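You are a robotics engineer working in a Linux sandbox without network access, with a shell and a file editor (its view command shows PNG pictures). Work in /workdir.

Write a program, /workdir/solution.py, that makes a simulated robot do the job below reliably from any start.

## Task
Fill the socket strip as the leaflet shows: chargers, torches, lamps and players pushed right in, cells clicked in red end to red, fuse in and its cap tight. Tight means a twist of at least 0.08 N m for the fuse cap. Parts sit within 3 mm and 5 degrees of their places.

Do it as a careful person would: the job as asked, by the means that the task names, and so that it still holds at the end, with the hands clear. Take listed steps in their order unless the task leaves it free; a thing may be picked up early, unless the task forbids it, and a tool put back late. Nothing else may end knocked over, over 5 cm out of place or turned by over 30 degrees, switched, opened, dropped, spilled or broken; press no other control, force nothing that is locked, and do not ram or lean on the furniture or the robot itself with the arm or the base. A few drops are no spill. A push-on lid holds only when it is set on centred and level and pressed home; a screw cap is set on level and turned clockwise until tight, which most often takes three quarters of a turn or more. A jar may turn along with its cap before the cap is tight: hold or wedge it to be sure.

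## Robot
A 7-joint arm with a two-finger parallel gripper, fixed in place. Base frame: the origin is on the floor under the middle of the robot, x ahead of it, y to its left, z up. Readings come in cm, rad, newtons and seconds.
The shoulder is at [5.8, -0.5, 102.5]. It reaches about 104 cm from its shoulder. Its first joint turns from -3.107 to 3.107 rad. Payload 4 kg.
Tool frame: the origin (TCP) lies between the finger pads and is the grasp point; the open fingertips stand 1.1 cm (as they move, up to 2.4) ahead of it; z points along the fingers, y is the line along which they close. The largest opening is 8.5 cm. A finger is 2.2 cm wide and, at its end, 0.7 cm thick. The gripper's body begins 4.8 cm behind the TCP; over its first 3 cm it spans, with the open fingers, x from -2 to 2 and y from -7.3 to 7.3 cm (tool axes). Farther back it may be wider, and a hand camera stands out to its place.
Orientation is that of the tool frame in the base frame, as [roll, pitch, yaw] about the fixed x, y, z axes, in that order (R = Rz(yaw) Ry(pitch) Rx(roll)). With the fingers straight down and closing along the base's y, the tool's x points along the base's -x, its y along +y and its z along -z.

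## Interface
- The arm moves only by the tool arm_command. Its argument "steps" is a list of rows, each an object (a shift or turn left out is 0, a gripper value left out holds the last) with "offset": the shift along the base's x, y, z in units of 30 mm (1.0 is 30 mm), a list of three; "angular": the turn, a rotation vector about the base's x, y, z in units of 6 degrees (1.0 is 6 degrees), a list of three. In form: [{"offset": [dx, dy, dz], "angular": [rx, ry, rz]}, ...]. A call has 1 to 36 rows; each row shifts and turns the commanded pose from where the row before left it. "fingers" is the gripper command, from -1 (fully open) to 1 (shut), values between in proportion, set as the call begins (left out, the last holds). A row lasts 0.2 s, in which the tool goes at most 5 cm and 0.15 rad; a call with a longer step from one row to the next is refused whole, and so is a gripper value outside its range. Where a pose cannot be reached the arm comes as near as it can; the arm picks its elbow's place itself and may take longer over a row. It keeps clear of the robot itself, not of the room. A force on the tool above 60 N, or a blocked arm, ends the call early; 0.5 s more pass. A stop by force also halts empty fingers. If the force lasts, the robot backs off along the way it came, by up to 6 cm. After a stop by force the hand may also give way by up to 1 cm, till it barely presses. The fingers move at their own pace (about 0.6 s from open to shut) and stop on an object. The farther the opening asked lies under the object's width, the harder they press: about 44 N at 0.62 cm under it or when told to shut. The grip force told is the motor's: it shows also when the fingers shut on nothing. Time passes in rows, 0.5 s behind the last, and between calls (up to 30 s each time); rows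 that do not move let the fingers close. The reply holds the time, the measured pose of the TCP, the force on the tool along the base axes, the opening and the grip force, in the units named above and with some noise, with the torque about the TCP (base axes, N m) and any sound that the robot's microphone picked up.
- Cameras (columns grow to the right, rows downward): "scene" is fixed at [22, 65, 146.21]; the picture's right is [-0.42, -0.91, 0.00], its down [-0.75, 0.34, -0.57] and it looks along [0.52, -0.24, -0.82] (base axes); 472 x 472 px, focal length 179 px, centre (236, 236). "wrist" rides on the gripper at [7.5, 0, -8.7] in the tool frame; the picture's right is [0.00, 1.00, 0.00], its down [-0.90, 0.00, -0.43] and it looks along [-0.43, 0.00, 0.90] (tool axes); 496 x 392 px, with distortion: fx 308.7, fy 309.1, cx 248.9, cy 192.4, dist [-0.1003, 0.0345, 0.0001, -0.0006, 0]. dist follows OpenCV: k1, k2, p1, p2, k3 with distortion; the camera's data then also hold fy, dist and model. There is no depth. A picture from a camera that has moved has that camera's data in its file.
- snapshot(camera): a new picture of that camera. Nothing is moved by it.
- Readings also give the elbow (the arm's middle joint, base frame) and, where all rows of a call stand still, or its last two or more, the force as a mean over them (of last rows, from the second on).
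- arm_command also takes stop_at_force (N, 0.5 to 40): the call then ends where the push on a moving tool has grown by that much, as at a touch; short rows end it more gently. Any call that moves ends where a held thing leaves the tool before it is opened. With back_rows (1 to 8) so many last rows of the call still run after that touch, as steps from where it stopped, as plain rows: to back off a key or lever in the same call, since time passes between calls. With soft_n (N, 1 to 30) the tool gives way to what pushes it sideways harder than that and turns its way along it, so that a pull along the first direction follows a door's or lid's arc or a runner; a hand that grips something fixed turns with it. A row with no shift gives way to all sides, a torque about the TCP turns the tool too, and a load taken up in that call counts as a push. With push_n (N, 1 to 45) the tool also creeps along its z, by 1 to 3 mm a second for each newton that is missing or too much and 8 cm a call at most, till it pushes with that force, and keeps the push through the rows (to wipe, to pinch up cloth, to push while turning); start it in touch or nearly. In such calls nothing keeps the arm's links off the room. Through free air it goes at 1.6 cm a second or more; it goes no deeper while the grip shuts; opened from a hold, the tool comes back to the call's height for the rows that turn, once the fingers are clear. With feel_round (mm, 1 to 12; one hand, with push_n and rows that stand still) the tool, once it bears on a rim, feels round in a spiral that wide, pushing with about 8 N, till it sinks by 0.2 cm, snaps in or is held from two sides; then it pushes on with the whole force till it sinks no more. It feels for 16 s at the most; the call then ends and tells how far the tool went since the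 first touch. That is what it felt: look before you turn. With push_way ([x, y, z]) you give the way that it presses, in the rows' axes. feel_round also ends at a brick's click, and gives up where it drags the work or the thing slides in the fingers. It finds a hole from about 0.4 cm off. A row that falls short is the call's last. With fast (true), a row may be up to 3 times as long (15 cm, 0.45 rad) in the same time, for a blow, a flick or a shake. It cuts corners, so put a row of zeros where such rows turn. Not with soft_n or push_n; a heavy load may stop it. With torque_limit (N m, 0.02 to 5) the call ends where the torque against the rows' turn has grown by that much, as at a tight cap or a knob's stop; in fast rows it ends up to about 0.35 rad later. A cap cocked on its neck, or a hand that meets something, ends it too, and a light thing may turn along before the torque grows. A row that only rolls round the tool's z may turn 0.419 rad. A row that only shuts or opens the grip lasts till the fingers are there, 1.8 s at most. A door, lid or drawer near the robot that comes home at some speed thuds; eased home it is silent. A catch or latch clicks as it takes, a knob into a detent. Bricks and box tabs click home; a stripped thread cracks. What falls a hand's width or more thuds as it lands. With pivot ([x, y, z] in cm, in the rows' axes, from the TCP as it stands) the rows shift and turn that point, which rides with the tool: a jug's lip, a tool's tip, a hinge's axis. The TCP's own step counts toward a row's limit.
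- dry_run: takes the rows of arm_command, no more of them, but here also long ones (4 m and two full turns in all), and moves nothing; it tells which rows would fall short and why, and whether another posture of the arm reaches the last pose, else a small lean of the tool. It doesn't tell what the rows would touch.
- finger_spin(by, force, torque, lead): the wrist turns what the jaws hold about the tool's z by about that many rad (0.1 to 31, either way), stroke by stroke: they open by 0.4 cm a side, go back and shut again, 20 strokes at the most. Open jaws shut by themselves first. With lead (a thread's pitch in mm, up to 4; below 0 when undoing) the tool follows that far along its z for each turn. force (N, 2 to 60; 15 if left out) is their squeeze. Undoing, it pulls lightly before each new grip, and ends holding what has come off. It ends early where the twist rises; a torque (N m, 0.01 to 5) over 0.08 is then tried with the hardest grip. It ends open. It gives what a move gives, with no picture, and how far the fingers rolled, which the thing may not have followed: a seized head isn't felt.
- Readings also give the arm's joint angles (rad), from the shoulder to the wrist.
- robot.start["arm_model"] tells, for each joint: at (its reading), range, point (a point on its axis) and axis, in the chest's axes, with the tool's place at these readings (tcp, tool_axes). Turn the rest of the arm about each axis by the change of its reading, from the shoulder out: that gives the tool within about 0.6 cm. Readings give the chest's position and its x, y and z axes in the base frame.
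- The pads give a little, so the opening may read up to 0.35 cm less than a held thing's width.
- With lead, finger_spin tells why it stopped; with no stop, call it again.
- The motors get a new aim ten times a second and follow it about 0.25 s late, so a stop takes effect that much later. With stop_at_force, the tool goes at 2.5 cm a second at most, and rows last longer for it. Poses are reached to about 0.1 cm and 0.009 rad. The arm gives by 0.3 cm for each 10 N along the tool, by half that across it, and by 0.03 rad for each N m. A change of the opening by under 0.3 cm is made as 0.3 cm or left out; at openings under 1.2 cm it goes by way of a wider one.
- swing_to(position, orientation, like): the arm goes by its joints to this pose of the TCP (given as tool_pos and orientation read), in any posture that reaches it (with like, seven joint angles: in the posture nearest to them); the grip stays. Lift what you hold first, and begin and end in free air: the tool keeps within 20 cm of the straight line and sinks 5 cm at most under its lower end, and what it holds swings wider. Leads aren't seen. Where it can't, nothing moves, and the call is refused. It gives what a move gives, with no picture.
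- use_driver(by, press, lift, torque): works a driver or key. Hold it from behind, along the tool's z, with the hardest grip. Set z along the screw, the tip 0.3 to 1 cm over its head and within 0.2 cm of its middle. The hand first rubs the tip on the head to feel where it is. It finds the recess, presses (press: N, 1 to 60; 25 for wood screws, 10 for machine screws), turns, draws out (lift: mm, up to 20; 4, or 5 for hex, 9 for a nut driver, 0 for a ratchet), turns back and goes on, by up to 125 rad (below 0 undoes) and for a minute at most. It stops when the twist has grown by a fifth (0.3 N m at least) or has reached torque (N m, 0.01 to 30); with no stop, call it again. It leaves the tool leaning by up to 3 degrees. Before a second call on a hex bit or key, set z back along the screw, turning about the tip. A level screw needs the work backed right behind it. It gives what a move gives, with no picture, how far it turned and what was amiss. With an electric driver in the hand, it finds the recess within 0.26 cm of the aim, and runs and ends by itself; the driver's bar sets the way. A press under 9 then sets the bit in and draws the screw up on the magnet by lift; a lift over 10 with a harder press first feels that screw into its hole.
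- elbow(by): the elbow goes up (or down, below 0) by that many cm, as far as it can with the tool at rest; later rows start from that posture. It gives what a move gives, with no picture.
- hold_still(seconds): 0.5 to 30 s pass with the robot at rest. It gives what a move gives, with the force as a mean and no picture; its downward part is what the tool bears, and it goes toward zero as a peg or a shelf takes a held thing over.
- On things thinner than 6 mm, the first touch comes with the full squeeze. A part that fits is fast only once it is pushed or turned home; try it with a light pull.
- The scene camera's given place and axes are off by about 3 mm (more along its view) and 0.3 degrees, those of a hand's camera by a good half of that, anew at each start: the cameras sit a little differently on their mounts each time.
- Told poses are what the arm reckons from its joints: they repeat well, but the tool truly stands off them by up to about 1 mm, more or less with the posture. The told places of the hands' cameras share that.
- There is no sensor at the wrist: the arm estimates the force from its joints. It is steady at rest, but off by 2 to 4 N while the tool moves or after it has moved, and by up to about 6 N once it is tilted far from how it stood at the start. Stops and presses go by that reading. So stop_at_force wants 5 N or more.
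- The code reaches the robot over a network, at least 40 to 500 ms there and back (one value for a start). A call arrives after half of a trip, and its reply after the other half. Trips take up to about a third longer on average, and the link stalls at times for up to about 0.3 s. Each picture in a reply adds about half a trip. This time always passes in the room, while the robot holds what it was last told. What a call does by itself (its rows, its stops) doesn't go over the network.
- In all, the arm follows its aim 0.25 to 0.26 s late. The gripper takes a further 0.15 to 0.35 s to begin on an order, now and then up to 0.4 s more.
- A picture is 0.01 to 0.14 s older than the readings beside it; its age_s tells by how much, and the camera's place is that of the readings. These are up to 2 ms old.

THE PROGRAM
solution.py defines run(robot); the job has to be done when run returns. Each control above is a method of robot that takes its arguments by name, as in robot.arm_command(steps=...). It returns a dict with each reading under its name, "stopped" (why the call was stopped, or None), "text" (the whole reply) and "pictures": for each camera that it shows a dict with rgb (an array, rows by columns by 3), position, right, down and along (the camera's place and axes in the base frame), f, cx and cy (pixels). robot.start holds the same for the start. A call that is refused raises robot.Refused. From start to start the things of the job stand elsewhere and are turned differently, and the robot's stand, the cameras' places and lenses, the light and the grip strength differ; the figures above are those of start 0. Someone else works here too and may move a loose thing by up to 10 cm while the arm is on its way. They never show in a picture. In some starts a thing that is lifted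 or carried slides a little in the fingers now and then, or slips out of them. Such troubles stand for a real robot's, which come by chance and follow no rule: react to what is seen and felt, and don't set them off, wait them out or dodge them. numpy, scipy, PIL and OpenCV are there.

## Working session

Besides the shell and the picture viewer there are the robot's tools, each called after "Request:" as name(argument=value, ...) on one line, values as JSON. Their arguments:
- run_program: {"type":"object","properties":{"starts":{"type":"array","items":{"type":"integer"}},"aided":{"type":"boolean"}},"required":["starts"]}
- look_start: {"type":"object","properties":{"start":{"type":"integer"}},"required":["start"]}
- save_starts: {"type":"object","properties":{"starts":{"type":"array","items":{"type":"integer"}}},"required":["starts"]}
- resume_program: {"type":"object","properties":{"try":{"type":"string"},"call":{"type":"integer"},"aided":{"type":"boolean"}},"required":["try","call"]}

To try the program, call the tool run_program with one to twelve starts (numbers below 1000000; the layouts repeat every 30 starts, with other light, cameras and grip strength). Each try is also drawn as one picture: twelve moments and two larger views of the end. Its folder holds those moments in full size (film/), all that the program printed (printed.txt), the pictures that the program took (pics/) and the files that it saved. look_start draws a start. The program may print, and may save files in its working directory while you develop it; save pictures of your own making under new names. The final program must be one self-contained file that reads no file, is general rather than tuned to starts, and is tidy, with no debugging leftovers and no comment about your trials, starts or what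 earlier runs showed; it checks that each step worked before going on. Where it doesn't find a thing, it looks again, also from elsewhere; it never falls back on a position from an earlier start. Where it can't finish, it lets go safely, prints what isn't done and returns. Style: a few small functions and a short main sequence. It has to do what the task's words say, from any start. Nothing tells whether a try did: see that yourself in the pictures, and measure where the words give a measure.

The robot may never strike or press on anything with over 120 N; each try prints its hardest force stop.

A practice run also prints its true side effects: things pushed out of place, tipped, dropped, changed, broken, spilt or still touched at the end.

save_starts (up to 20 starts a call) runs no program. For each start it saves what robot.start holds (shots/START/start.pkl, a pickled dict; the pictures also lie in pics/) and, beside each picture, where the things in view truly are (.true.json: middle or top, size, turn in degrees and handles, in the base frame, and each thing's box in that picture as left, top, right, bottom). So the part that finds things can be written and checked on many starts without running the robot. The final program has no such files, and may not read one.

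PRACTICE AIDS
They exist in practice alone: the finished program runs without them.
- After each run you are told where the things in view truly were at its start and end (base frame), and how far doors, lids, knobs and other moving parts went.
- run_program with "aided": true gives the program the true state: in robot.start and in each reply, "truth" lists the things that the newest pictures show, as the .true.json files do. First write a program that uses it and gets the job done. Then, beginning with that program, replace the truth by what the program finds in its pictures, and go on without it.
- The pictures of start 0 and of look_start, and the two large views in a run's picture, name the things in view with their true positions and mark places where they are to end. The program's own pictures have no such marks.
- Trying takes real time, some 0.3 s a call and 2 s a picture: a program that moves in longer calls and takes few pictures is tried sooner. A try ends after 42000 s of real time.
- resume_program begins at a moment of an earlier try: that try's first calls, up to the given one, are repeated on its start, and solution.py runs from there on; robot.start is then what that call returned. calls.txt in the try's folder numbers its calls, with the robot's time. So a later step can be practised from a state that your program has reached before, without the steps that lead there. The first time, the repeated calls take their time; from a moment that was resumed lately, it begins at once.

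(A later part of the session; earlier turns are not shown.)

```bash
cd /workdir && cat src/c_vision.py src/cb_bench.py
```

```text
# ---------------------------------------------------------------- the height map

MAP_CORNER, MAP_SIZE, MAP_STEP = np.array([-50.0, -22.0]), (1050, 540), 0.1


def map_cells(points):
    cells = ((points[..., :2] - np.float32(MAP_CORNER)) / MAP_STEP + 0.5).astype(np.int32)
    return np.clip(cells[..., 0], 0, MAP_SIZE[0] - 1), np.clip(cells[..., 1], 0, MAP_SIZE[1] - 1)


def pile(heights, shape, at, tones=None):
    """Raises the height map to the top of the shape; notes in 'tones' how bright it is from above."""
    for (colour, corners), planes in zip(shape.solids, np.split(shape.planes @ inverse(at), shape.first[1:])):
        i, j = map_cells(apply(at, corners))
        patch = np.s_[i.min():i.max() + 1, j.min():j.max() + 1]
        x, y = (np.float32(np.mgrid[patch]).T * MAP_STEP + MAP_CORNER).T
        top, bottom = np.full(x.shape, np.inf), np.full(x.shape, -np.inf)
        for a, b, c, d in planes:
            level = -(a * x + b * y + d) / np.copysign(max(abs(c), 1e-4), c)
            np.minimum(top, level, out=top) if not np.signbit(c) else np.maximum(bottom, level, out=bottom)
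        higher = (top > bottom) & (top > heights[patch])
        heights[patch][higher] = top[higher]
        if tones is not None:
            tones[patch][higher] = COLOURS[colour][0][0]
    return heights


def padded(heights, margin):
    size = 2 * int(round(margin / MAP_STEP)) + 1
    return cv2.dilate(heights, cv2.getStructuringElement(cv2.MORPH_ELLIPSE, (size, size))) + margin


def in_sight(points, eye, heights):
    """Whether the line from each point to the eye stays over the height map."""
    line = points[..., None, :] + unit(eye - points)[..., None, :] * np.geomspace(0.3, 12, 20)[:, None]
    return (line[..., 2] + 0.1 > heights[map_cells(line)]).all(-1)


# ---------------------------------------------------------------- seeing

# A colour runs from its lit to its shaded tint, with a spread. A tint is (brightness, red over green,
# green over blue), in logarithms and relative to the white of the strip.
COLOURS = {
    "white": ((0.15, -0.02, -0.04), (-0.6, 0.06, 0.15), 0.05), "grey": ((-0.3, -0.04, -0.08), (-1.15, 0.08, 0.22), 0.05),
    "black": ((-1.0, -0.04, -0.08), (-1.9, 0.12, 0.22), 0.06), "hole": ((-1.15, 0.0, 0.0), (-2.2, 0.16, 0.3), 0.1),
    "steel": ((0.1, -0.06, -0.12), (-0.85, 0.15, 0.25), 0.09), "brass": ((-0.45, 0.2, 0.95), (-1.4, 0.33, 1.05), 0.16),
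    "brown": ((-0.45, 0.2, 0.22), (-1.4, 0.3, 0.45), 0.06), "wood": ((-0.2, 0.08, 0.15), (-1.6, 0.16, 0.35), 0.06),
    "teal": ((-0.6, -0.88, -0.09), (-1.45, -0.5, 0.2), 0.14), "purple": ((-0.6, 0.26, -0.68), (-1.35, 0.34, -0.3), 0.1),
    "red": ((-0.45, 0.88, -0.03), (-1.25, 1.0, 0.25), 0.13), "green": ((-0.7, -0.75, 0.5), (-1.35, -0.5, 0.7), 0.13),
    "blue": ((-0.55, -0.35, -0.68), (-1.2, -0.12, -0.2), 0.1), "pink": ((-0.1, 0.52, -0.34), (-1.05, 0.53, 0.06), 0.09),
    "orange": ((-0.4, 0.57, 0.72), (-1.15, 0.63, 0.78), 0.11), "yellow": ((-0.3, 0.16, 1.35), (-1.0, 0.23, 1.45), 0.15),
    "table": ((-0.4, 0.1, 0.08), (-1.8, 0.16, 0.2), 0.05), "wall": ((-0.35, 0.2, 0.7), (-1.0, 0.25, 0.85), 0.07)}
TINT_CORNER, TINT_STEP, TINT_SIZE = np.array([-2.8, -1.3, -1.1]), np.array([0.1, 0.03, 0.05]), (36, 92, 64)
DIRECTIONS = sphere(260)
SKIN_POINTS, EDGE_POINTS, BORDER = 64, 72, 24


def colour_table():
    """For each colour and each tint: how sure it is that the tint is this colour and not the background."""
    tints, likeness = np.indices(TINT_SIZE).reshape(3, -1).T * TINT_STEP + TINT_CORNER, {}
    for name, (lit, shaded, scatter) in COLOURS.items():
        scale = np.array([0.25, scatter, 1.7 * scatter])
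        offset, run = (tints - lit) / scale, np.subtract(shaded, lit) / scale
        offset -= np.outer(np.clip(offset @ run / (run @ run), 0, 1), run)
        likeness[name] = (1 + (offset ** 2).sum(1) / 8) ** -5
    background = 0.03 + 0.7 * likeness["table"] + 0.4 * likeness["wood"] + 0.5 * likeness["wall"]
    return np.float32([own / (own + background) for own in likeness.values()])


COLOUR_TABLE = colour_table()


def colour_numbers(shape):
    return np.array([list(COLOURS).index(colour) for colour, _ in shape.solids])


class View:
    """A picture without its lens distortion. Its camera's 'pose' is in the bench frame."""

    def __init__(self, picture):
        rows, columns = picture["rgb"].shape[:2]
        lens = np.array([[picture["f"], 0, picture["cx"]], [0, picture.get("fy", picture["f"]), picture["cy"]], [0, 0, 1]])
        self.lens = lens + np.outer([BORDER, BORDER, 0], Z)
        x, y = cv2.initUndistortRectifyMap(lens, np.array(picture.get("dist", [0] * 5), float), None, self.lens,
                                           (columns + 2 * BORDER, rows + 2 * BORDER), cv2.CV_32FC1)
        self.rgb = cv2.remap(np.float32(picture["rgb"]), x, y, cv2.INTER_CUBIC, borderMode=cv2.BORDER_REPLICATE).clip(0)
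        self.free = np.uint8((x > 2) & (y > 2) & (x < columns - 3) & (y < rows - 3))
        self.free[[0, -1]] = self.free[:, [0, -1]] = 0
        axes = np.column_stack([picture["right"], picture["down"], picture["along"]])
        self.pose = self.told = pose(picture["position"], Rotation.from_matrix(axes).as_matrix())

    def balance(self, white):
        logs = np.log(cv2.GaussianBlur(self.rgb, (0, 0), 0.6) / np.float32(white) + 0.04)
        tints = logs @ np.float32([[1 / 3, 1, 0], [1 / 3, -1, 1], [1 / 3, 0, -1]])
        cells = np.round((tints - TINT_CORNER) / TINT_STEP).astype(int)
        self.codes = np.ravel_multi_index(np.moveaxis(cells, -1, 0), TINT_SIZE, mode="clip").astype(np.int32)
        self.tints = tints * np.float32([1, 1, 0.7])
        self.roots = np.sqrt(self.rgb / np.float32(white))

    def cover(self, shape, at, margin):
        """Marks what the shape hides, and a margin of pixels round it, as not free."""
        for solid in (apply(inverse(self.pose) @ at, points) for _, points in shape.solids):
            rays = (solid / np.maximum(solid[:, 2:], 0.5)) @ self.lens.T
            rim = cv2.convexHull(np.int32(rays[:, :2].round()))
            cv2.fillConvexPoly(self.free, rim, 0)
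            cv2.polylines(self.free, [rim], True, 0, 2 * margin)

    def project(self, points):
        rays = apply(np.float32(self.lens @ inverse(self.pose)[:3]), points)
        return rays[..., :2] / np.maximum(rays[..., 2:], 1e-3)

    def pixels(self, spots):
        """Indices into the flattened picture; spots outside it fall on its rim, which is never free."""
        rows, columns = self.free.shape
        return (np.clip(spots[..., 1] + 0.5, 0, rows - 1).astype(np.int32) * columns
                + np.clip(spots[..., 0] + 0.5, 0, columns - 1).astype(np.int32))

    def shows(self, points):
        return self.free.take(self.pixels(self.project(points))) > 0


@lru_cache(maxsize=None)
def template(shape, direction):
    """What the shape shows from one of the DIRECTIONS: skin and edge points, the edges' sides, the colours."""
    eye = shape.middle + DIRECTIONS[direction] * 25
    skin, facing, skin_solid = shape.faces(eye)
    edge, _, side, edge_solid = shape.outline(eye)
    i, j = spread(facing, SKIN_POINTS)[0], spread(np.ones(len(edge)), EDGE_POINTS)[0]
    sides = np.vstack([0 * skin[i], -side[j], side[j]])
    colours = colour_numbers(shape)[np.concatenate([skin_solid[i], edge_solid[j]])]
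    return np.float32(np.vstack([skin[i], edge[j], edge[j]])), np.float32(sides), colours


def agreement(shape, poses, views, step=0.13, heights=None):
    """From 0 to 1 for each pose: the shape's colours are where they should be, and change across its edges."""
    sums, counts, edges = np.zeros((2, len(poses))), np.zeros((2, len(poses))), np.s_[:, SKIN_POINTS:]
    for view in views:
        eyes = np.einsum("nji,nj->ni", poses[:, :3, :3], view.pose[:3, 3] - poses[:, :3, 3]) - shape.middle
        used, which = np.unique((np.float32(eyes) @ np.float32(DIRECTIONS.T)).argmax(1), return_inverse=True)
        points, sides, colours = (np.array(column) for column in zip(*(template(shape, d) for d in used)))
        points = apply(np.float32(poses), (points + step * sides)[which])
        pixels = view.pixels(view.project(points))
        inner, outer = pixels[:, :-EDGE_POINTS], pixels[:, -EDGE_POINTS:]
        match = COLOUR_TABLE[colours[which], view.codes.take(inner)]
        tints = view.tints.reshape(-1, 3)
        contrast = tints.take(inner[edges], 0) - tints.take(outer, 0)
        contrast = np.einsum("nmk,nmk->nm", contrast, contrast)
        match[edges] = (0.25 + 0.75 * match[edges]) * contrast / (contrast + 0.04)
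        weight = view.free.take(inner) * (20 / np.linalg.norm(eyes, axis=1, keepdims=True))
        if heights is not None:
            weight *= in_sight(points[:, :-EDGE_POINTS], view.pose[:3, 3], heights)
        sums += np.add.reduceat(match * weight, [0, SKIN_POINTS], axis=1).T
        counts += np.add.reduceat(weight, [0, SKIN_POINTS], axis=1).T
    return np.sqrt(((sums + 2) / (counts + 10)).prod(0))


def edge_misses(shape, at, view, reach, heights):
    """The shape's edges against the nearest edges in the picture: for each point its place, the pixels
    that it should move, and the pixels that it moves by for each cm along the bench's axes."""
    eye = view.pose[:3, 3]
    points, along, side, solid = shape.outline(apply(inverse(at), eye))
    points, along, side = apply(at, points), along @ at[:3, :3].T, side @ at[:3, :3].T
    spots = view.project(points)
    across = unit(view.project(points + 0.01 * along) - spots)[:, ::-1] * [1, -1]
    gain = np.stack([((view.project(points + 0.01 * axis) - spots) * across).sum(1) * 100 for axis in (X, Y, Z)], 1)
    outward = np.sign((gain * side).sum(1, keepdims=True))
    steps = np.arange(-reach - 2, reach + 2.01, 0.25)
    lines = np.float32(spots[:, None] + (across * outward)[:, None] * steps[:, None])
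    pixels = view.pixels(lines)
    keep = view.free.take(pixels).all(1) & (True if heights is None else in_sight(points, eye, heights))
    if not keep.any():
        return np.zeros((0, 3)), np.zeros(0), np.zeros((0, 3))
    profile = cv2.remap(view.roots, lines[keep], None, cv2.INTER_CUBIC)
    slope = np.linalg.norm(profile[:, 4:] - profile[:, :-4], axis=2)
    before, here, after = slope[:, 5:-7], slope[:, 6:-6], slope[:, 7:-5]
    own = COLOUR_TABLE[colour_numbers(shape)[solid[keep], None], view.codes.take(pixels[keep])]
    polarity = 0.3 + own[:, :-16] * (1 - 0.5 * own[:, 16:])
    merit = ((here >= before) & (here >= after) & (here > 0.025)) * np.minimum(here, 0.15) * polarity
    best = np.arange(len(merit)), (merit * np.exp(-0.5 * (steps[8:-8] / reach) ** 2)).argmax(1)
    bend = np.maximum(2 * here[best] - before[best] - after[best], 1e-6)
    misses = steps[8:-8][best[1]] + 0.125 * (after[best] - before[best]) / bend
    found = merit[best] > 0
    return points[keep][found], misses[found], (gain * outward)[keep][found]


def twist_rows(points, gain, centre):
    return np.hstack([gain, np.cross(points - centre, gain)])


def robust_solve(rows, misses, scale, stiffness, drift):
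    """The change that fits most of the misses, held back by a prior from which we have already drifted."""
    change = np.zeros(rows.shape[1])
    for width in (3 * scale, 2 * scale, scale, scale, scale):
        weighted = rows.T / (1 + ((misses - rows @ change) / width) ** 2) ** 2 / (1 + scale ** 2)
        change = np.linalg.solve(weighted @ rows + stiffness, weighted @ misses - stiffness @ drift)
    return change


def leeway(shift, degrees, axes=np.eye(3)):
    """The stiffness of a prior that leaves so much play along and about the axes."""
    both = np.kron(np.eye(2), axes)
    return both @ np.diag(np.concatenate([np.ones(3) * shift, np.ones(3) * degrees * DEG]) ** -2.0) @ both.T


def refine(shape, at, views, stiffness, heights=None, reaches=(4, 3, 2, 1.5)):
    """The pose nearby at which the shape's edges lie on those in the pictures."""
    drift = np.zeros(6)
    for reach in reaches:
        points, misses, gain = map(np.concatenate, zip(*(edge_misses(shape, at, v, reach, heights) for v in views)))
        change = robust_solve(twist_rows(points, gain, apply(at, shape.middle)), misses, 0.4 * reach, stiffness, drift)
        at, drift = nudged(at, shape.middle, change), drift + change
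    return at


def distinct(shape, poses, scores, count, apart):
    """The best of the poses, no two of them with all corners nearer to each other than 'apart'."""
    probes, chosen, scores = apply(poses, shape.middle + np.diag(np.ptp(shape.corners, axis=0) / 2)), [], scores.copy()
    while len(chosen) < count and scores.max() > 0:
        chosen.append(scores.argmax())
        scores[np.linalg.norm(probes - probes[chosen[-1]], axis=2).max(1) < apart] = 0
    return poses[chosen]


def climb(shape, poses, views, play, rng, axes=np.eye(3)):
    """Moves each pose by shrinking random steps to where it agrees best with the pictures."""
    blur = min(0.35, 0.3 * np.ptp(shape.corners, axis=0).min())
    for share in np.geomspace(1, 0.2, 8):
        changes = rng.normal(size=(len(poses), 40, 6)) * play * share @ np.kron(np.eye(2), axes.T)
        changes[:, 0] = 0
        tries = nudged(poses[:, None], shape.middle, changes).reshape(-1, 4, 4)
        scores = agreement(shape, tries, views, max(0.13, blur * share ** 0.6)).reshape(len(poses), -1)
        weights = np.exp((scores - scores.max(1, keepdims=True)) / (0.3 * scores.std(1, keepdims=True) + 1e-6))
        poses = nudged(poses, shape.middle, np.einsum("nm,nmk->nk", weights / weights.sum(1, keepdims=True), changes))
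    return poses


def coloured_spots(colour, size, views, heights, count):
    """Places over the height map round which all views show the colour."""
    grid = np.float32(np.moveaxis(np.mgrid[WALL_X:50:0.7, TABLE_FRONT:19:0.7, 0.8:12:1.2], 0, -1))
    total, seen = np.zeros(grid.shape[:3]), np.full(grid.shape[:3], 0.3)
    for view in views:
        match = COLOUR_TABLE[list(COLOURS).index(colour)].take(view.codes)
        blur = 0.3 * size * view.lens[0, 0] / view.pose[2, 3]
        match = cv2.GaussianBlur(match, (0, 0), blur) - 0.6 * cv2.GaussianBlur(match, (0, 0), 2.5 * blur)
        pixels = view.pixels(view.project(grid))
        total += match.take(pixels) * view.free.take(pixels)
        seen += view.free.take(pixels)
    over = grid[..., 2] - padded(heights, 0.3)[map_cells(grid)]
    scores, spots = total / seen * ((over > 0) & (over < 7)), []
    while len(spots) < count and scores.max() > 0.06:
        spots.append(grid[np.unravel_index(scores.argmax(), scores.shape)])
        scores[np.linalg.norm(grid[..., :2] - spots[-1][:2], axis=-1) < 1 + 0.7 * size] = 0
    return spots


def at_rest(shape, poses, heights, ground):
    """From 0 to 1 for each pose: the shape neither floats over the ground nor is sunk in the heights."""
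    points = apply(np.float32(poses), np.float32(shape.surface(shape.radius / 3)))
    cells = map_cells(points)
    floating = (points[..., 2] - ground[cells]).min(1).clip(0)
    return np.exp(-floating / 3) * (points[..., 2] > heights[cells] - 0.3).mean(1)


def nearest_views(views, point):
    return sorted((v for v in views if v.shows(point)), key=lambda v: np.linalg.norm(v.pose[:3, 3] - point))[:3]


def search(kind, spots, views, heights, rng):
    """Resting poses near the spots that agree with the pictures, each behind its agreement."""
    shape, seeds, ground, results = kind.shape, [], padded(heights, 0.5), []
    for spot in spots:
        near = nearest_views(views, spot)
        poses = spun(Z, rng.uniform(0, 360, 1500)) @ kind.rests[rng.integers(len(kind.rests), size=1500)]
        poses[:, :2, 3] += spot[:2] - apply(poses, kind.anchor)[:, :2] + rng.normal(size=(1500, 2)) * (0.2 + 0.15 * kind.size)
        poses[:, 2, 3] += rng.uniform(0, 1.2, 1500) + rng.choice([0, 0, max(ground[map_cells(spot)] - 1.2, 0)], 1500)
        scores = agreement(shape, poses, near, 0.35) * at_rest(shape, poses, heights, ground)
        seeds.append((scores.max(), distinct(shape, poses, scores, 10, 0.5 * shape.radius), near))
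    for first, poses, near in sorted(seeds, key=lambda seed: -seed[0])[:3]:
        if len(poses) and all(first > 0.6 * score for score, _ in results):
            poses = climb(shape, poses, near, np.array([0.4, 0.4, 0.4, 0.16, 0.16, 0.2]), rng)
            poses = distinct(shape, poses, agreement(shape, poses, near, heights=heights), 4, 0.5)
            poses = np.array([refine(shape, at, near, leeway(0.3, 8), heights) for at in poses])
            results += zip(agreement(shape, poses, near, heights=heights) * at_rest(shape, poses, heights, ground), poses)
    return results


def locate(kind, likely, views, heights, rng):
    """The part's pose and its agreement with the pictures; of the likely poses, less is asked."""
    shape = kind.shape
    results = search(kind, coloured_spots(kind.colour, kind.size, views, heights, 6), views, heights, rng)
    for at in likely:
        near = nearest_views(views, apply(at, shape.middle))
        if near and agreement(shape, at[None], near, 0.3, heights)[0] > 0.3:
            at = refine(shape, at, near, leeway(0.06, 1), heights)
            results.append((1.1 * agreement(shape, at[None], near, heights=heights)[0], at))
    return max(results, key=lambda result: result[0], default=(0, None))


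# ---------------------------------------------------------------- finding the bench

@lru_cache(maxsize=None)
def bench_pattern(spacing):
    """Points on and round the strip and the stands, and how bright they are."""
    heights, tones = np.zeros(MAP_SIZE, np.float32), np.full(MAP_SIZE, -1.0, np.float32)
    for shape in (STANDS, STRIP):
        pile(heights, shape, np.eye(4), tones)
    points = np.moveaxis(np.mgrid[-33:35:spacing, -14.6:17:spacing, 0:1], 0, -1).reshape(-1, 3)
    points = points[abs(points[:, 1]) > 2.5]
    points[:, 2] = padded(heights, 0.2)[map_cells(points)] - 0.2
    return np.float32(points), cv2.GaussianBlur(tones, (0, 0), 0.4 * spacing / MAP_STEP)[map_cells(points)]


def bench_likeness(benches, view, spacing):
    """How well the brightness in the picture follows the bench's pattern, for each pose of the bench."""
    points, tones = bench_pattern(spacing)
    blur = 0.4 * spacing * view.lens[0, 0] / (view.pose[2, 3] - TABLE_HEIGHT)
    light, scores = cv2.GaussianBlur(np.sqrt(view.rgb[..., 2]), (0, 0), blur), []
    light -= 0.8 * cv2.GaussianBlur(light, (0, 0), blur * 12 / spacing)
    for chunk in np.array_split(np.float32(benches), len(benches) // 1000 + 1):
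        pixels = view.pixels(view.project(apply(chunk, points)))
        free = np.float32(view.free.take(pixels))
        seen, wanted = ((values - (values * free).sum(1, keepdims=True) / (free.sum(1, keepdims=True) + 1e-6)) * free
                        for values in (light.take(pixels), tones))
        scores.append((seen * wanted).mean(1) / np.sqrt((seen ** 2).mean(1) + 0.1) / tones.std())
    return np.concatenate(scores)


def likely_bench(view, rng):
    """Where the view, posed in the base frame, looks most like a bench that faces the robot, and how much."""
    around, away, askew = np.mgrid[-180:180:2.5, 35:85:2.0, -48:49:6.0].reshape(3, -1)
    benches = spun(Z, around) @ pose(np.outer(away, Y) + TABLE_HEIGHT * Z) @ spun(Z, askew)
    scores = bench_likeness(benches, view, 2.0)
    for play, spacing in ((1.3, 1.5), (1.0, 1.0), (0.5, 1.0), (0.2, 0.5), (0.08, 0.5)):
        changes = nudged(np.eye(4), np.zeros(3), rng.normal(size=(20, 40, 6)) * play * [3, 0.8, 0, 0, 0, 0.025])
        benches = (benches[np.argsort(-scores)[:20], None] @ changes).reshape(-1, 4, 4)
        scores = bench_likeness(benches, view, spacing)
    return benches[scores.argmax()], scores.max()


def strip_white(view):
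    points = np.moveaxis(np.mgrid[-18:22:0.5, STRIP_Y - 1.5:STRIP_Y + 2.5:0.5, STRIP_TOP:5], 0, -1).reshape(-1, 3)
    return np.median(view.rgb.reshape(-1, 3)[view.pixels(view.project(points[view.shows(points)]))], axis=0)


def calibrated(views, bench, mount):
    """The bench's pose and the camera's true seat on its mount that bring the strip's edges onto those in the
    views, and the share of the edges that then fit."""
    stiffness, drift = np.zeros((12, 12)), np.zeros(12)
    stiffness[:6, :6], stiffness[6:, 6:] = leeway(1.0, np.array([0.02, 0.02, 2])), leeway(0.2, 0.3)
    for reach in (8, 6, 4, 3, 2, 1.5, 1.5):
        rows, misses = [], []
        for view in views:
            view.pose = inverse(bench) @ view.told @ mount
            points, miss, gain = edge_misses(STRIP if reach > 3 else STRIP_MARKS, np.eye(4), view, reach, None)
            own = twist_rows(points, gain, view.pose[:3, 3]) @ np.kron(np.eye(2), view.pose[:3, :3])
            rows.append(np.hstack([twist_rows(points, gain, np.zeros(3)), -own]))
            misses.append(miss)
        change = robust_solve(np.vstack(rows), np.concatenate(misses), 0.4 * reach, stiffness, drift)
        bench, mount = (p @ nudged(np.eye(4), np.zeros(3), c) for p, c in ((bench, change[:6]), (mount, change[6:])))
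        drift += change
    for view in views:
        view.pose = inverse(bench) @ view.told @ mount
    return bench, mount, (abs(np.concatenate(misses)) < 0.6).mean()
```

```bash
cd /workdir && cat src/d_arm.py src/e_plan.py
```

```text
# ---------------------------------------------------------------- the arm

DOWN, OPEN = spun(X, 180), 8.5


class Linkage:
    """The arm's joints, in the base frame."""

    def __init__(self, start):
        model = start["arm_model"]
        self.chest = pose(start["chest position"], np.array(start["chest axes"]).T)
        self.at, self.range, self.points, self.axes = (np.array(model[k]) for k in ("at", "range", "point", "axis"))
        self.tool = pose(model["tcp"], Rotation.from_matrix(np.array(model["tool_axes"]).T).as_matrix())
        self.shoulder = np.append(self.points[0, :2], self.points[1, 2])
        chain = [self.shoulder, self.points[3], self.points[5], self.tool[:3, 3]]
        self.upper, self.lower, self.hand = np.linalg.norm(np.diff(chain, axis=0), axis=1)

    def forward(self, joints):
        out = self.chest
        for point, axis, change in zip(self.points, self.axes, (joints - self.at).T):
            out = out @ pose(point) @ spun(axis, change / DEG) @ pose(-point)
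        return out @ self.tool

    def postures(self, tools):
        """The elbow-up joint angles for tool poses, and how many rad they keep from their limits."""
        tools = inverse(self.chest) @ tools
        x, y, z = (tools[..., :3, 3] - self.hand * tools[..., :3, 2] - self.shoulder).T
        span = np.sqrt(x * x + y * y + z * z)
        elbow = np.arccos(np.clip((span ** 2 - self.upper ** 2 - self.lower ** 2) / (2 * self.upper * self.lower), -1, 1))
        lift = np.arctan2(np.hypot(x, y), z) - np.arctan2(self.lower * np.sin(elbow), self.upper + self.lower * np.cos(elbow))
        swing = np.arctan2(y, x)
        wrist = (spun(Y, -(lift + elbow) / DEG) @ spun(Z, -swing / DEG) @ tools @ spun(Z, 180))[..., :3, :3]
        sign = np.where(wrist[..., 0, 2] < -0.3 * abs(wrist[..., 1, 2]), -1, 1)
        joints = np.stack([swing, lift, 0 * lift, elbow, -np.arctan2(sign * wrist[..., 1, 2], sign * wrist[..., 0, 2]),
                           sign * np.arccos(np.clip(wrist[..., 2, 2], -1, 1)),
                           -np.arctan2(sign * wrist[..., 2, 1], -sign * wrist[..., 2, 0])], axis=-1)
        slack = np.minimum(joints - self.range[:, 0], self.range[:, 1] - joints)
        slack[..., 3] = np.minimum(slack[..., 3], elbow - 0.25)
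        return joints, slack.min(-1)


def between(start, goal, step):
    """Evenly spaced poses that lead from one pose to another, the first left out."""
    shift, twist = goal[:3, 3] - start[:3, 3], turn_vector(goal[:3, :3] @ start[:3, :3].T)
    count = int(np.ceil(max(np.linalg.norm(shift) / step, np.linalg.norm(twist) / 0.12, 1)))
    shares = np.arange(1, count + 1)[:, None] / count
    return pose(start[:3, 3] + shares * shift, turn(shares * twist) @ start[:3, :3])


class Setback(Exception):
    """A step did not go as planned."""


class Arm:
    """Moves the tool. Its poses are in the bench frame."""

    def __init__(self, robot):
        self.robot, self.reply, self.link = robot, robot.start, Linkage(robot.start)
        self.bench, self.commanded, self.heard = np.eye(4), self.told(), ""

    def told(self):
        return pose(self.reply["tool_pos"], Rotation.from_euler("xyz", self.reply["orientation"]).as_matrix())

    @property
    def tool(self):
        return inverse(self.bench) @ self.told()

    @property
    def aim(self):
        return inverse(self.bench) @ self.commanded

    @property
    def width(self):
        return self.reply["width"]

    def postures(self, tools):
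        return self.link.postures(self.bench @ tools)

    def call(self, control, goal, **arguments):
        """Runs one of the robot's controls; tells whether the tool got to the goal, a pose in the base frame."""
        try:
            self.reply = control(**arguments)
        except self.robot.Refused as refusal:
            raise Setback(f"the robot refused a move ({refusal})") from None
        self.heard += str(self.reply.get("heard", ""))
        there = goal is not None and not self.reply["stopped"] and not any("reach" in key for key in self.reply)
        self.commanded = goal if there else self.told()
        return there

    def follow(self, poses, **options):
        """Leads the tool through the poses; tells whether it got to the last."""
        for part in np.array_split(self.bench @ poses, (len(poses) + 35) // 36):
            path = np.concatenate([self.commanded[None], part])
            twists = turn_vector(path[1:, :3, :3] @ np.swapaxes(path[:-1, :3, :3], 1, 2))
            rows = [{"offset": (shift / 3).tolist(), "angular": (twist / DEG / 6).tolist()}
                    for shift, twist in zip(np.diff(path[:, :3, 3], axis=0), twists)]
            if not self.call(self.robot.arm_command, part[-1], steps=rows, **options):
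                return False
        return True

    def move(self, goal, step=2.5, **options):
        return self.follow(between(self.aim, goal, step), **options)

    def lower(self, goal, gently):
        """Goes straight to the goal, slowly over the last stretch, and stops at a touch."""
        near = goal.copy()
        near[:3, 3] += unit((self.aim - goal)[:3, 3]) * min(gently, np.linalg.norm((self.aim - goal)[:3, 3]))
        return self.follow(np.concatenate([between(self.aim, near, 0.8), between(near, goal, 0.17)]), stop_at_force=6)

    def swing(self, goal):
        goal = self.bench @ goal
        return self.call(self.robot.swing_to, goal, position=goal[:3, 3].tolist(), like=self.link.postures(goal)[0].tolist(),
                         orientation=Rotation.from_matrix(goal[:3, :3]).as_euler("xyz").tolist())

    def grip(self, width):
        self.follow(self.aim[None], fingers=float(np.clip(1 - 2 * width / OPEN, -1, 1)))

    def press(self, force, play):
        """Feels round for the hole, so many mm wide, and pushes straight down."""
        self.call(self.robot.arm_command, None, steps=[{}] * 3, push_n=force, feel_round=play, push_way=[0, 0, -1])


# ---------------------------------------------------------------- planning

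GAP, EXTRA_MOVE, STROKE = 0.35, 7, 6
FURNITURE = pile(pile(np.zeros(MAP_SIZE, np.float32), STANDS, np.eye(4)), STRIP, np.eye(4))
MAP_X, MAP_Y = np.float32(np.moveaxis(np.moveaxis(np.indices(MAP_SIZE), 0, -1) * MAP_STEP + MAP_CORNER, -1, 0))
KEEP_OUT = np.float32(np.maximum.reduce([200 * (MAP_X < WALL_X), 2 * (MAP_Y - LEAFLET_Y), 1.9 * (MAP_X > NEIGHBOURS_X)]))
HAND = np.float32(np.vstack([WRIST.surface(2.0)] + [fingers(width).surface(1.3) for width in (0.6, 4.5, OPEN)]))
VIEW_TURNS = np.array([spun(Z, yaw) @ spun(X, roll) @ spun(Y, pitch) @ DOWN for yaw, roll, pitch
                       in product(range(0, 360, 15), range(-40, 41, 10), range(-40, 41, 10))])


@lru_cache(maxsize=None)
def hand_points(width):
    """Points on the fingers as they close on a part of this width, and on the rest of the hand."""
    shut, apart = fingers(width), fingers(width + 2 * GAP)
    ends, base = np.vstack([shut.surface(0.6), apart.surface(0.45)]), finger_reach(width) - 3.6
    rest = apart.surface(1.0)
    return np.float32(ends[ends[:, 2] > base]), np.float32(np.vstack([rest[rest[:, 2] < base], WRIST.surface(1.6)]))


def room(tools, points, *maps):
    """For each height map and each pose of the tool: how far the points that it carries stay over the map."""
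    rows = [np.zeros((len(maps), 0))]
    for first in range(0, len(tools), 200):
        carried = apply(np.float32(tools[first:first + 200]), points)
        cells = np.ravel_multi_index(map_cells(carried), MAP_SIZE)
        rows.append([(carried[..., 2] - heights.take(cells)).min(1) for heights in maps])
    return np.hstack(rows)


def way_out(tool):
    """The direction nearest to straight up in which the fingers can leave a part."""
    return unit(Z - tool[:3, 1] * tool[2, 1])


def hover(tool, way, points, heights):
    """The first pose from the tool's along the way at which the points are well clear."""
    poses = pose(np.outer(np.arange(2, 22, 0.5), way)) @ tool
    return poses[np.argmax(room(poses, points, padded(heights, 1.3))[0] > 0)]


def posture_costs(arm, tools):
    """Infinite out of reach; rising near the joints' limits and as the hand's camera turns toward the robot."""
    joints, slack = arm.postures(tools)
    return np.where(slack > 0.02, 8 * (0.25 - slack).clip(0) + 0.3 * joints[..., 6] ** 2 + 0.5 * joints[..., 4] ** 2, np.inf)


class Planner:
    """Weighs the ways of taking a part and putting it down among the obstacles."""

    def __init__(self, arm, kind, heights):
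        self.arm, self.kind, self.heights = arm, kind, heights
        self.maps = [padded(heights, margin) for margin in (0.08, 0.25, 0.5, 1.3)]

    def costs(self, tools, widths, lean):
        """The cost of each pose of the hand round a part; infinite where it leans too far, is out of reach or collides."""
        leans, slants = np.degrees(np.arccos(-tools[:, 2, 2].clip(-1, 1))), np.degrees(np.arcsin(abs(tools[:, 2, 1]).clip(0, 1)))
        costs = np.where((leans < lean) & (slants < 33), 5 * (leans / lean) ** 2 + (slants / 15) ** 2, np.inf)
        i = np.flatnonzero(costs < np.inf)
        costs[i] += np.maximum(posture_costs(self.arm, tools[i]), posture_costs(self.arm, raised(tools[i], 7)))
        for width in np.unique(widths):
            for points, maps, penalties in zip(hand_points(width), (self.maps[:3], self.maps[2:]), ((np.inf, 3, 1), (np.inf, 1.5))):
                i = np.flatnonzero((costs < np.inf) & (widths == width))
                costs[i] += np.where(room(tools[i], points, *maps).T < 0, penalties, 0).sum(1)
        return costs

    def holds(self, at, grasps, widths, final):
        """The tool's poses and their costs, by twin and by grasp, for the part at a pose."""
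        tools = at @ self.kind.twins[:, None] @ grasps
        costs = self.costs(tools.reshape(-1, 4, 4), np.tile(widths, len(tools)), self.kind.lean if final else 63)
        costs = costs.reshape(tools.shape[:2])
        if final and self.kind is KINDS["cap"]:
            costs = np.max([np.roll(costs, step, 0) for step in range(STROKE + 1)], 0)
        return tools, costs

    def free_seats(self):
        loose = padded(np.float32(self.heights > FURNITURE), 0.6) - 0.6
        points = np.float32(self.kind.shape.surface(0.7))
        return [seat for seat in self.kind.seats if not loose[map_cells(apply(seat, points))].any()]

    def table_places(self):
        """Poses on the bare table, at the spots that are farthest from everything else."""
        bare = (self.heights == 0) & (MAP_Y > TABLE_FRONT + 0.5)
        space = cv2.distanceTransform(np.uint8(bare), cv2.DIST_L2, 5) * MAP_STEP
        left, places, shape = space * (MAP_Y < 10), [], self.kind.shape
        for _ in range(10):
            x, y = MAP_X.flat[left.argmax()], MAP_Y.flat[left.argmax()]
            left[np.hypot(MAP_X - x, MAP_Y - y) < 5] = 0
            for yaw, rest in product(range(0, 360, 45), self.kind.lying):
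                at = pose([x, y, 0]) @ spun(Z, yaw) @ pose(-apply(rest, shape.middle) * [1, 1, 0]) @ rest
                if space[map_cells(apply(at, shape.surface(0.7)))].min() > 1.0:
                    places.append(at)
        return places

    def first_move(self, at, goal, whim):
        """The tool's pose and the part's width at the grasp, and where to put the part: at its goal or, if no one
        grasp serves for that, at a place on the way. 'whim' draws extra costs, so that a retry may differ."""
        grasps, widths, own = self.kind.grasps
        tools, taking = self.holds(at, grasps, widths, False)
        own = own + whim(len(own))
        onward, places = self.holds(goal, grasps, widths, True)[1].min(0), np.tile(goal, (len(own), 1, 1))
        taking, tools = taking.min(0) + own, tools[taking.argmin(0), np.arange(len(own))]
        for layer, stages in enumerate((self.free_seats, self.table_places)):
            if (taking + onward).min() < taking.min() + EXTRA_MOVE * (layer + 1.5) or taking.min() == np.inf:
                break
            stages = [(stage, self.holds(stage, grasps, widths, False)[1].min(0)) for stage in stages()]
            for _ in range(layer + 1):
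                for stage, costs, rest in [(stage, costs, (costs + own + onward).min()) for stage, costs in stages]:
                    total = costs + rest + EXTRA_MOVE + whim(1)
                    places[total < onward], onward = stage, np.minimum(total, onward)
        best = (taking + onward).argmin()
        if taking[best] + onward[best] == np.inf:
            raise Setback("there is no way to take it")
        return tools[best], widths[best], places[best]


def vantage(arm, points, distance, wanted, heights, screens, other):
    """The tool's pose from which the camera sees the points best: about as far off and as turned as wanted, and not
    along the same line as the other view."""
    target, shares = points.mean(0), np.array([1, 1.2, 1.45])
    tools = pose(target) @ VIEW_TURNS @ pose(-apply(CAMERA, np.outer(shares * distance, Z)))[:, None]
    costs = ((swing_angle(tools, wanted) / 25) ** 2 + 6 * (shares[:, None] - 1)).ravel()
    tools = tools.reshape(-1, 4, 4)
    eyes = (tools @ CAMERA)[:, :3, 3]
    costs += posture_costs(arm, tools)
    if other is not None:
        costs += ((35 - angle(eyes - target, other.pose[:3, 3] - target)).clip(0) / 8) ** 2
    i = np.argsort(costs)[:500]
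    hidden = 1 - in_sight(points, eyes[i, None], screens).mean(1)
    costs = np.where(room(tools[i], HAND, padded(heights, 1.8))[0] > 0, costs[i] + 12 * hidden, np.inf)
    if costs.min() == np.inf:
        raise Setback("there is no place to look from")
    return tools[i[costs.argmin()]]


def route(arm, goal, points, heights):
    """The poses over the tool and over the goal between which the arm can swing clear of everything."""
    start, ends, tight, wide = arm.aim, [], padded(heights, 0.6), padded(heights, 1.7)
    for level in (0, 7, 10, 13, 16, 20, 25):
        ends = []
        for end in (start, goal):
            inward = unit((inverse(arm.bench) - end)[:3, 3] * [1, 1, 0])
            over = pose(np.outer(np.arange(16), inward)) @ raised(end, max(level - apply(end, points)[:, 2].min(), 0))
            ends.append(over[np.argmax(arm.postures(over)[1] > 0.01)])
        joints, slack = arm.postures(np.array(ends))
        swept = inverse(arm.bench) @ arm.link.forward(np.linspace(*joints, 60))
        straight = np.concatenate([between(start, ends[0], 1), between(goal, ends[1], 1)])
        if slack.min() > 0.01 and room(swept, points, wide).min() > 0 and room(straight, points, tight).min() > 0:
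            return ends
    raise Setback("there is no free way")
```

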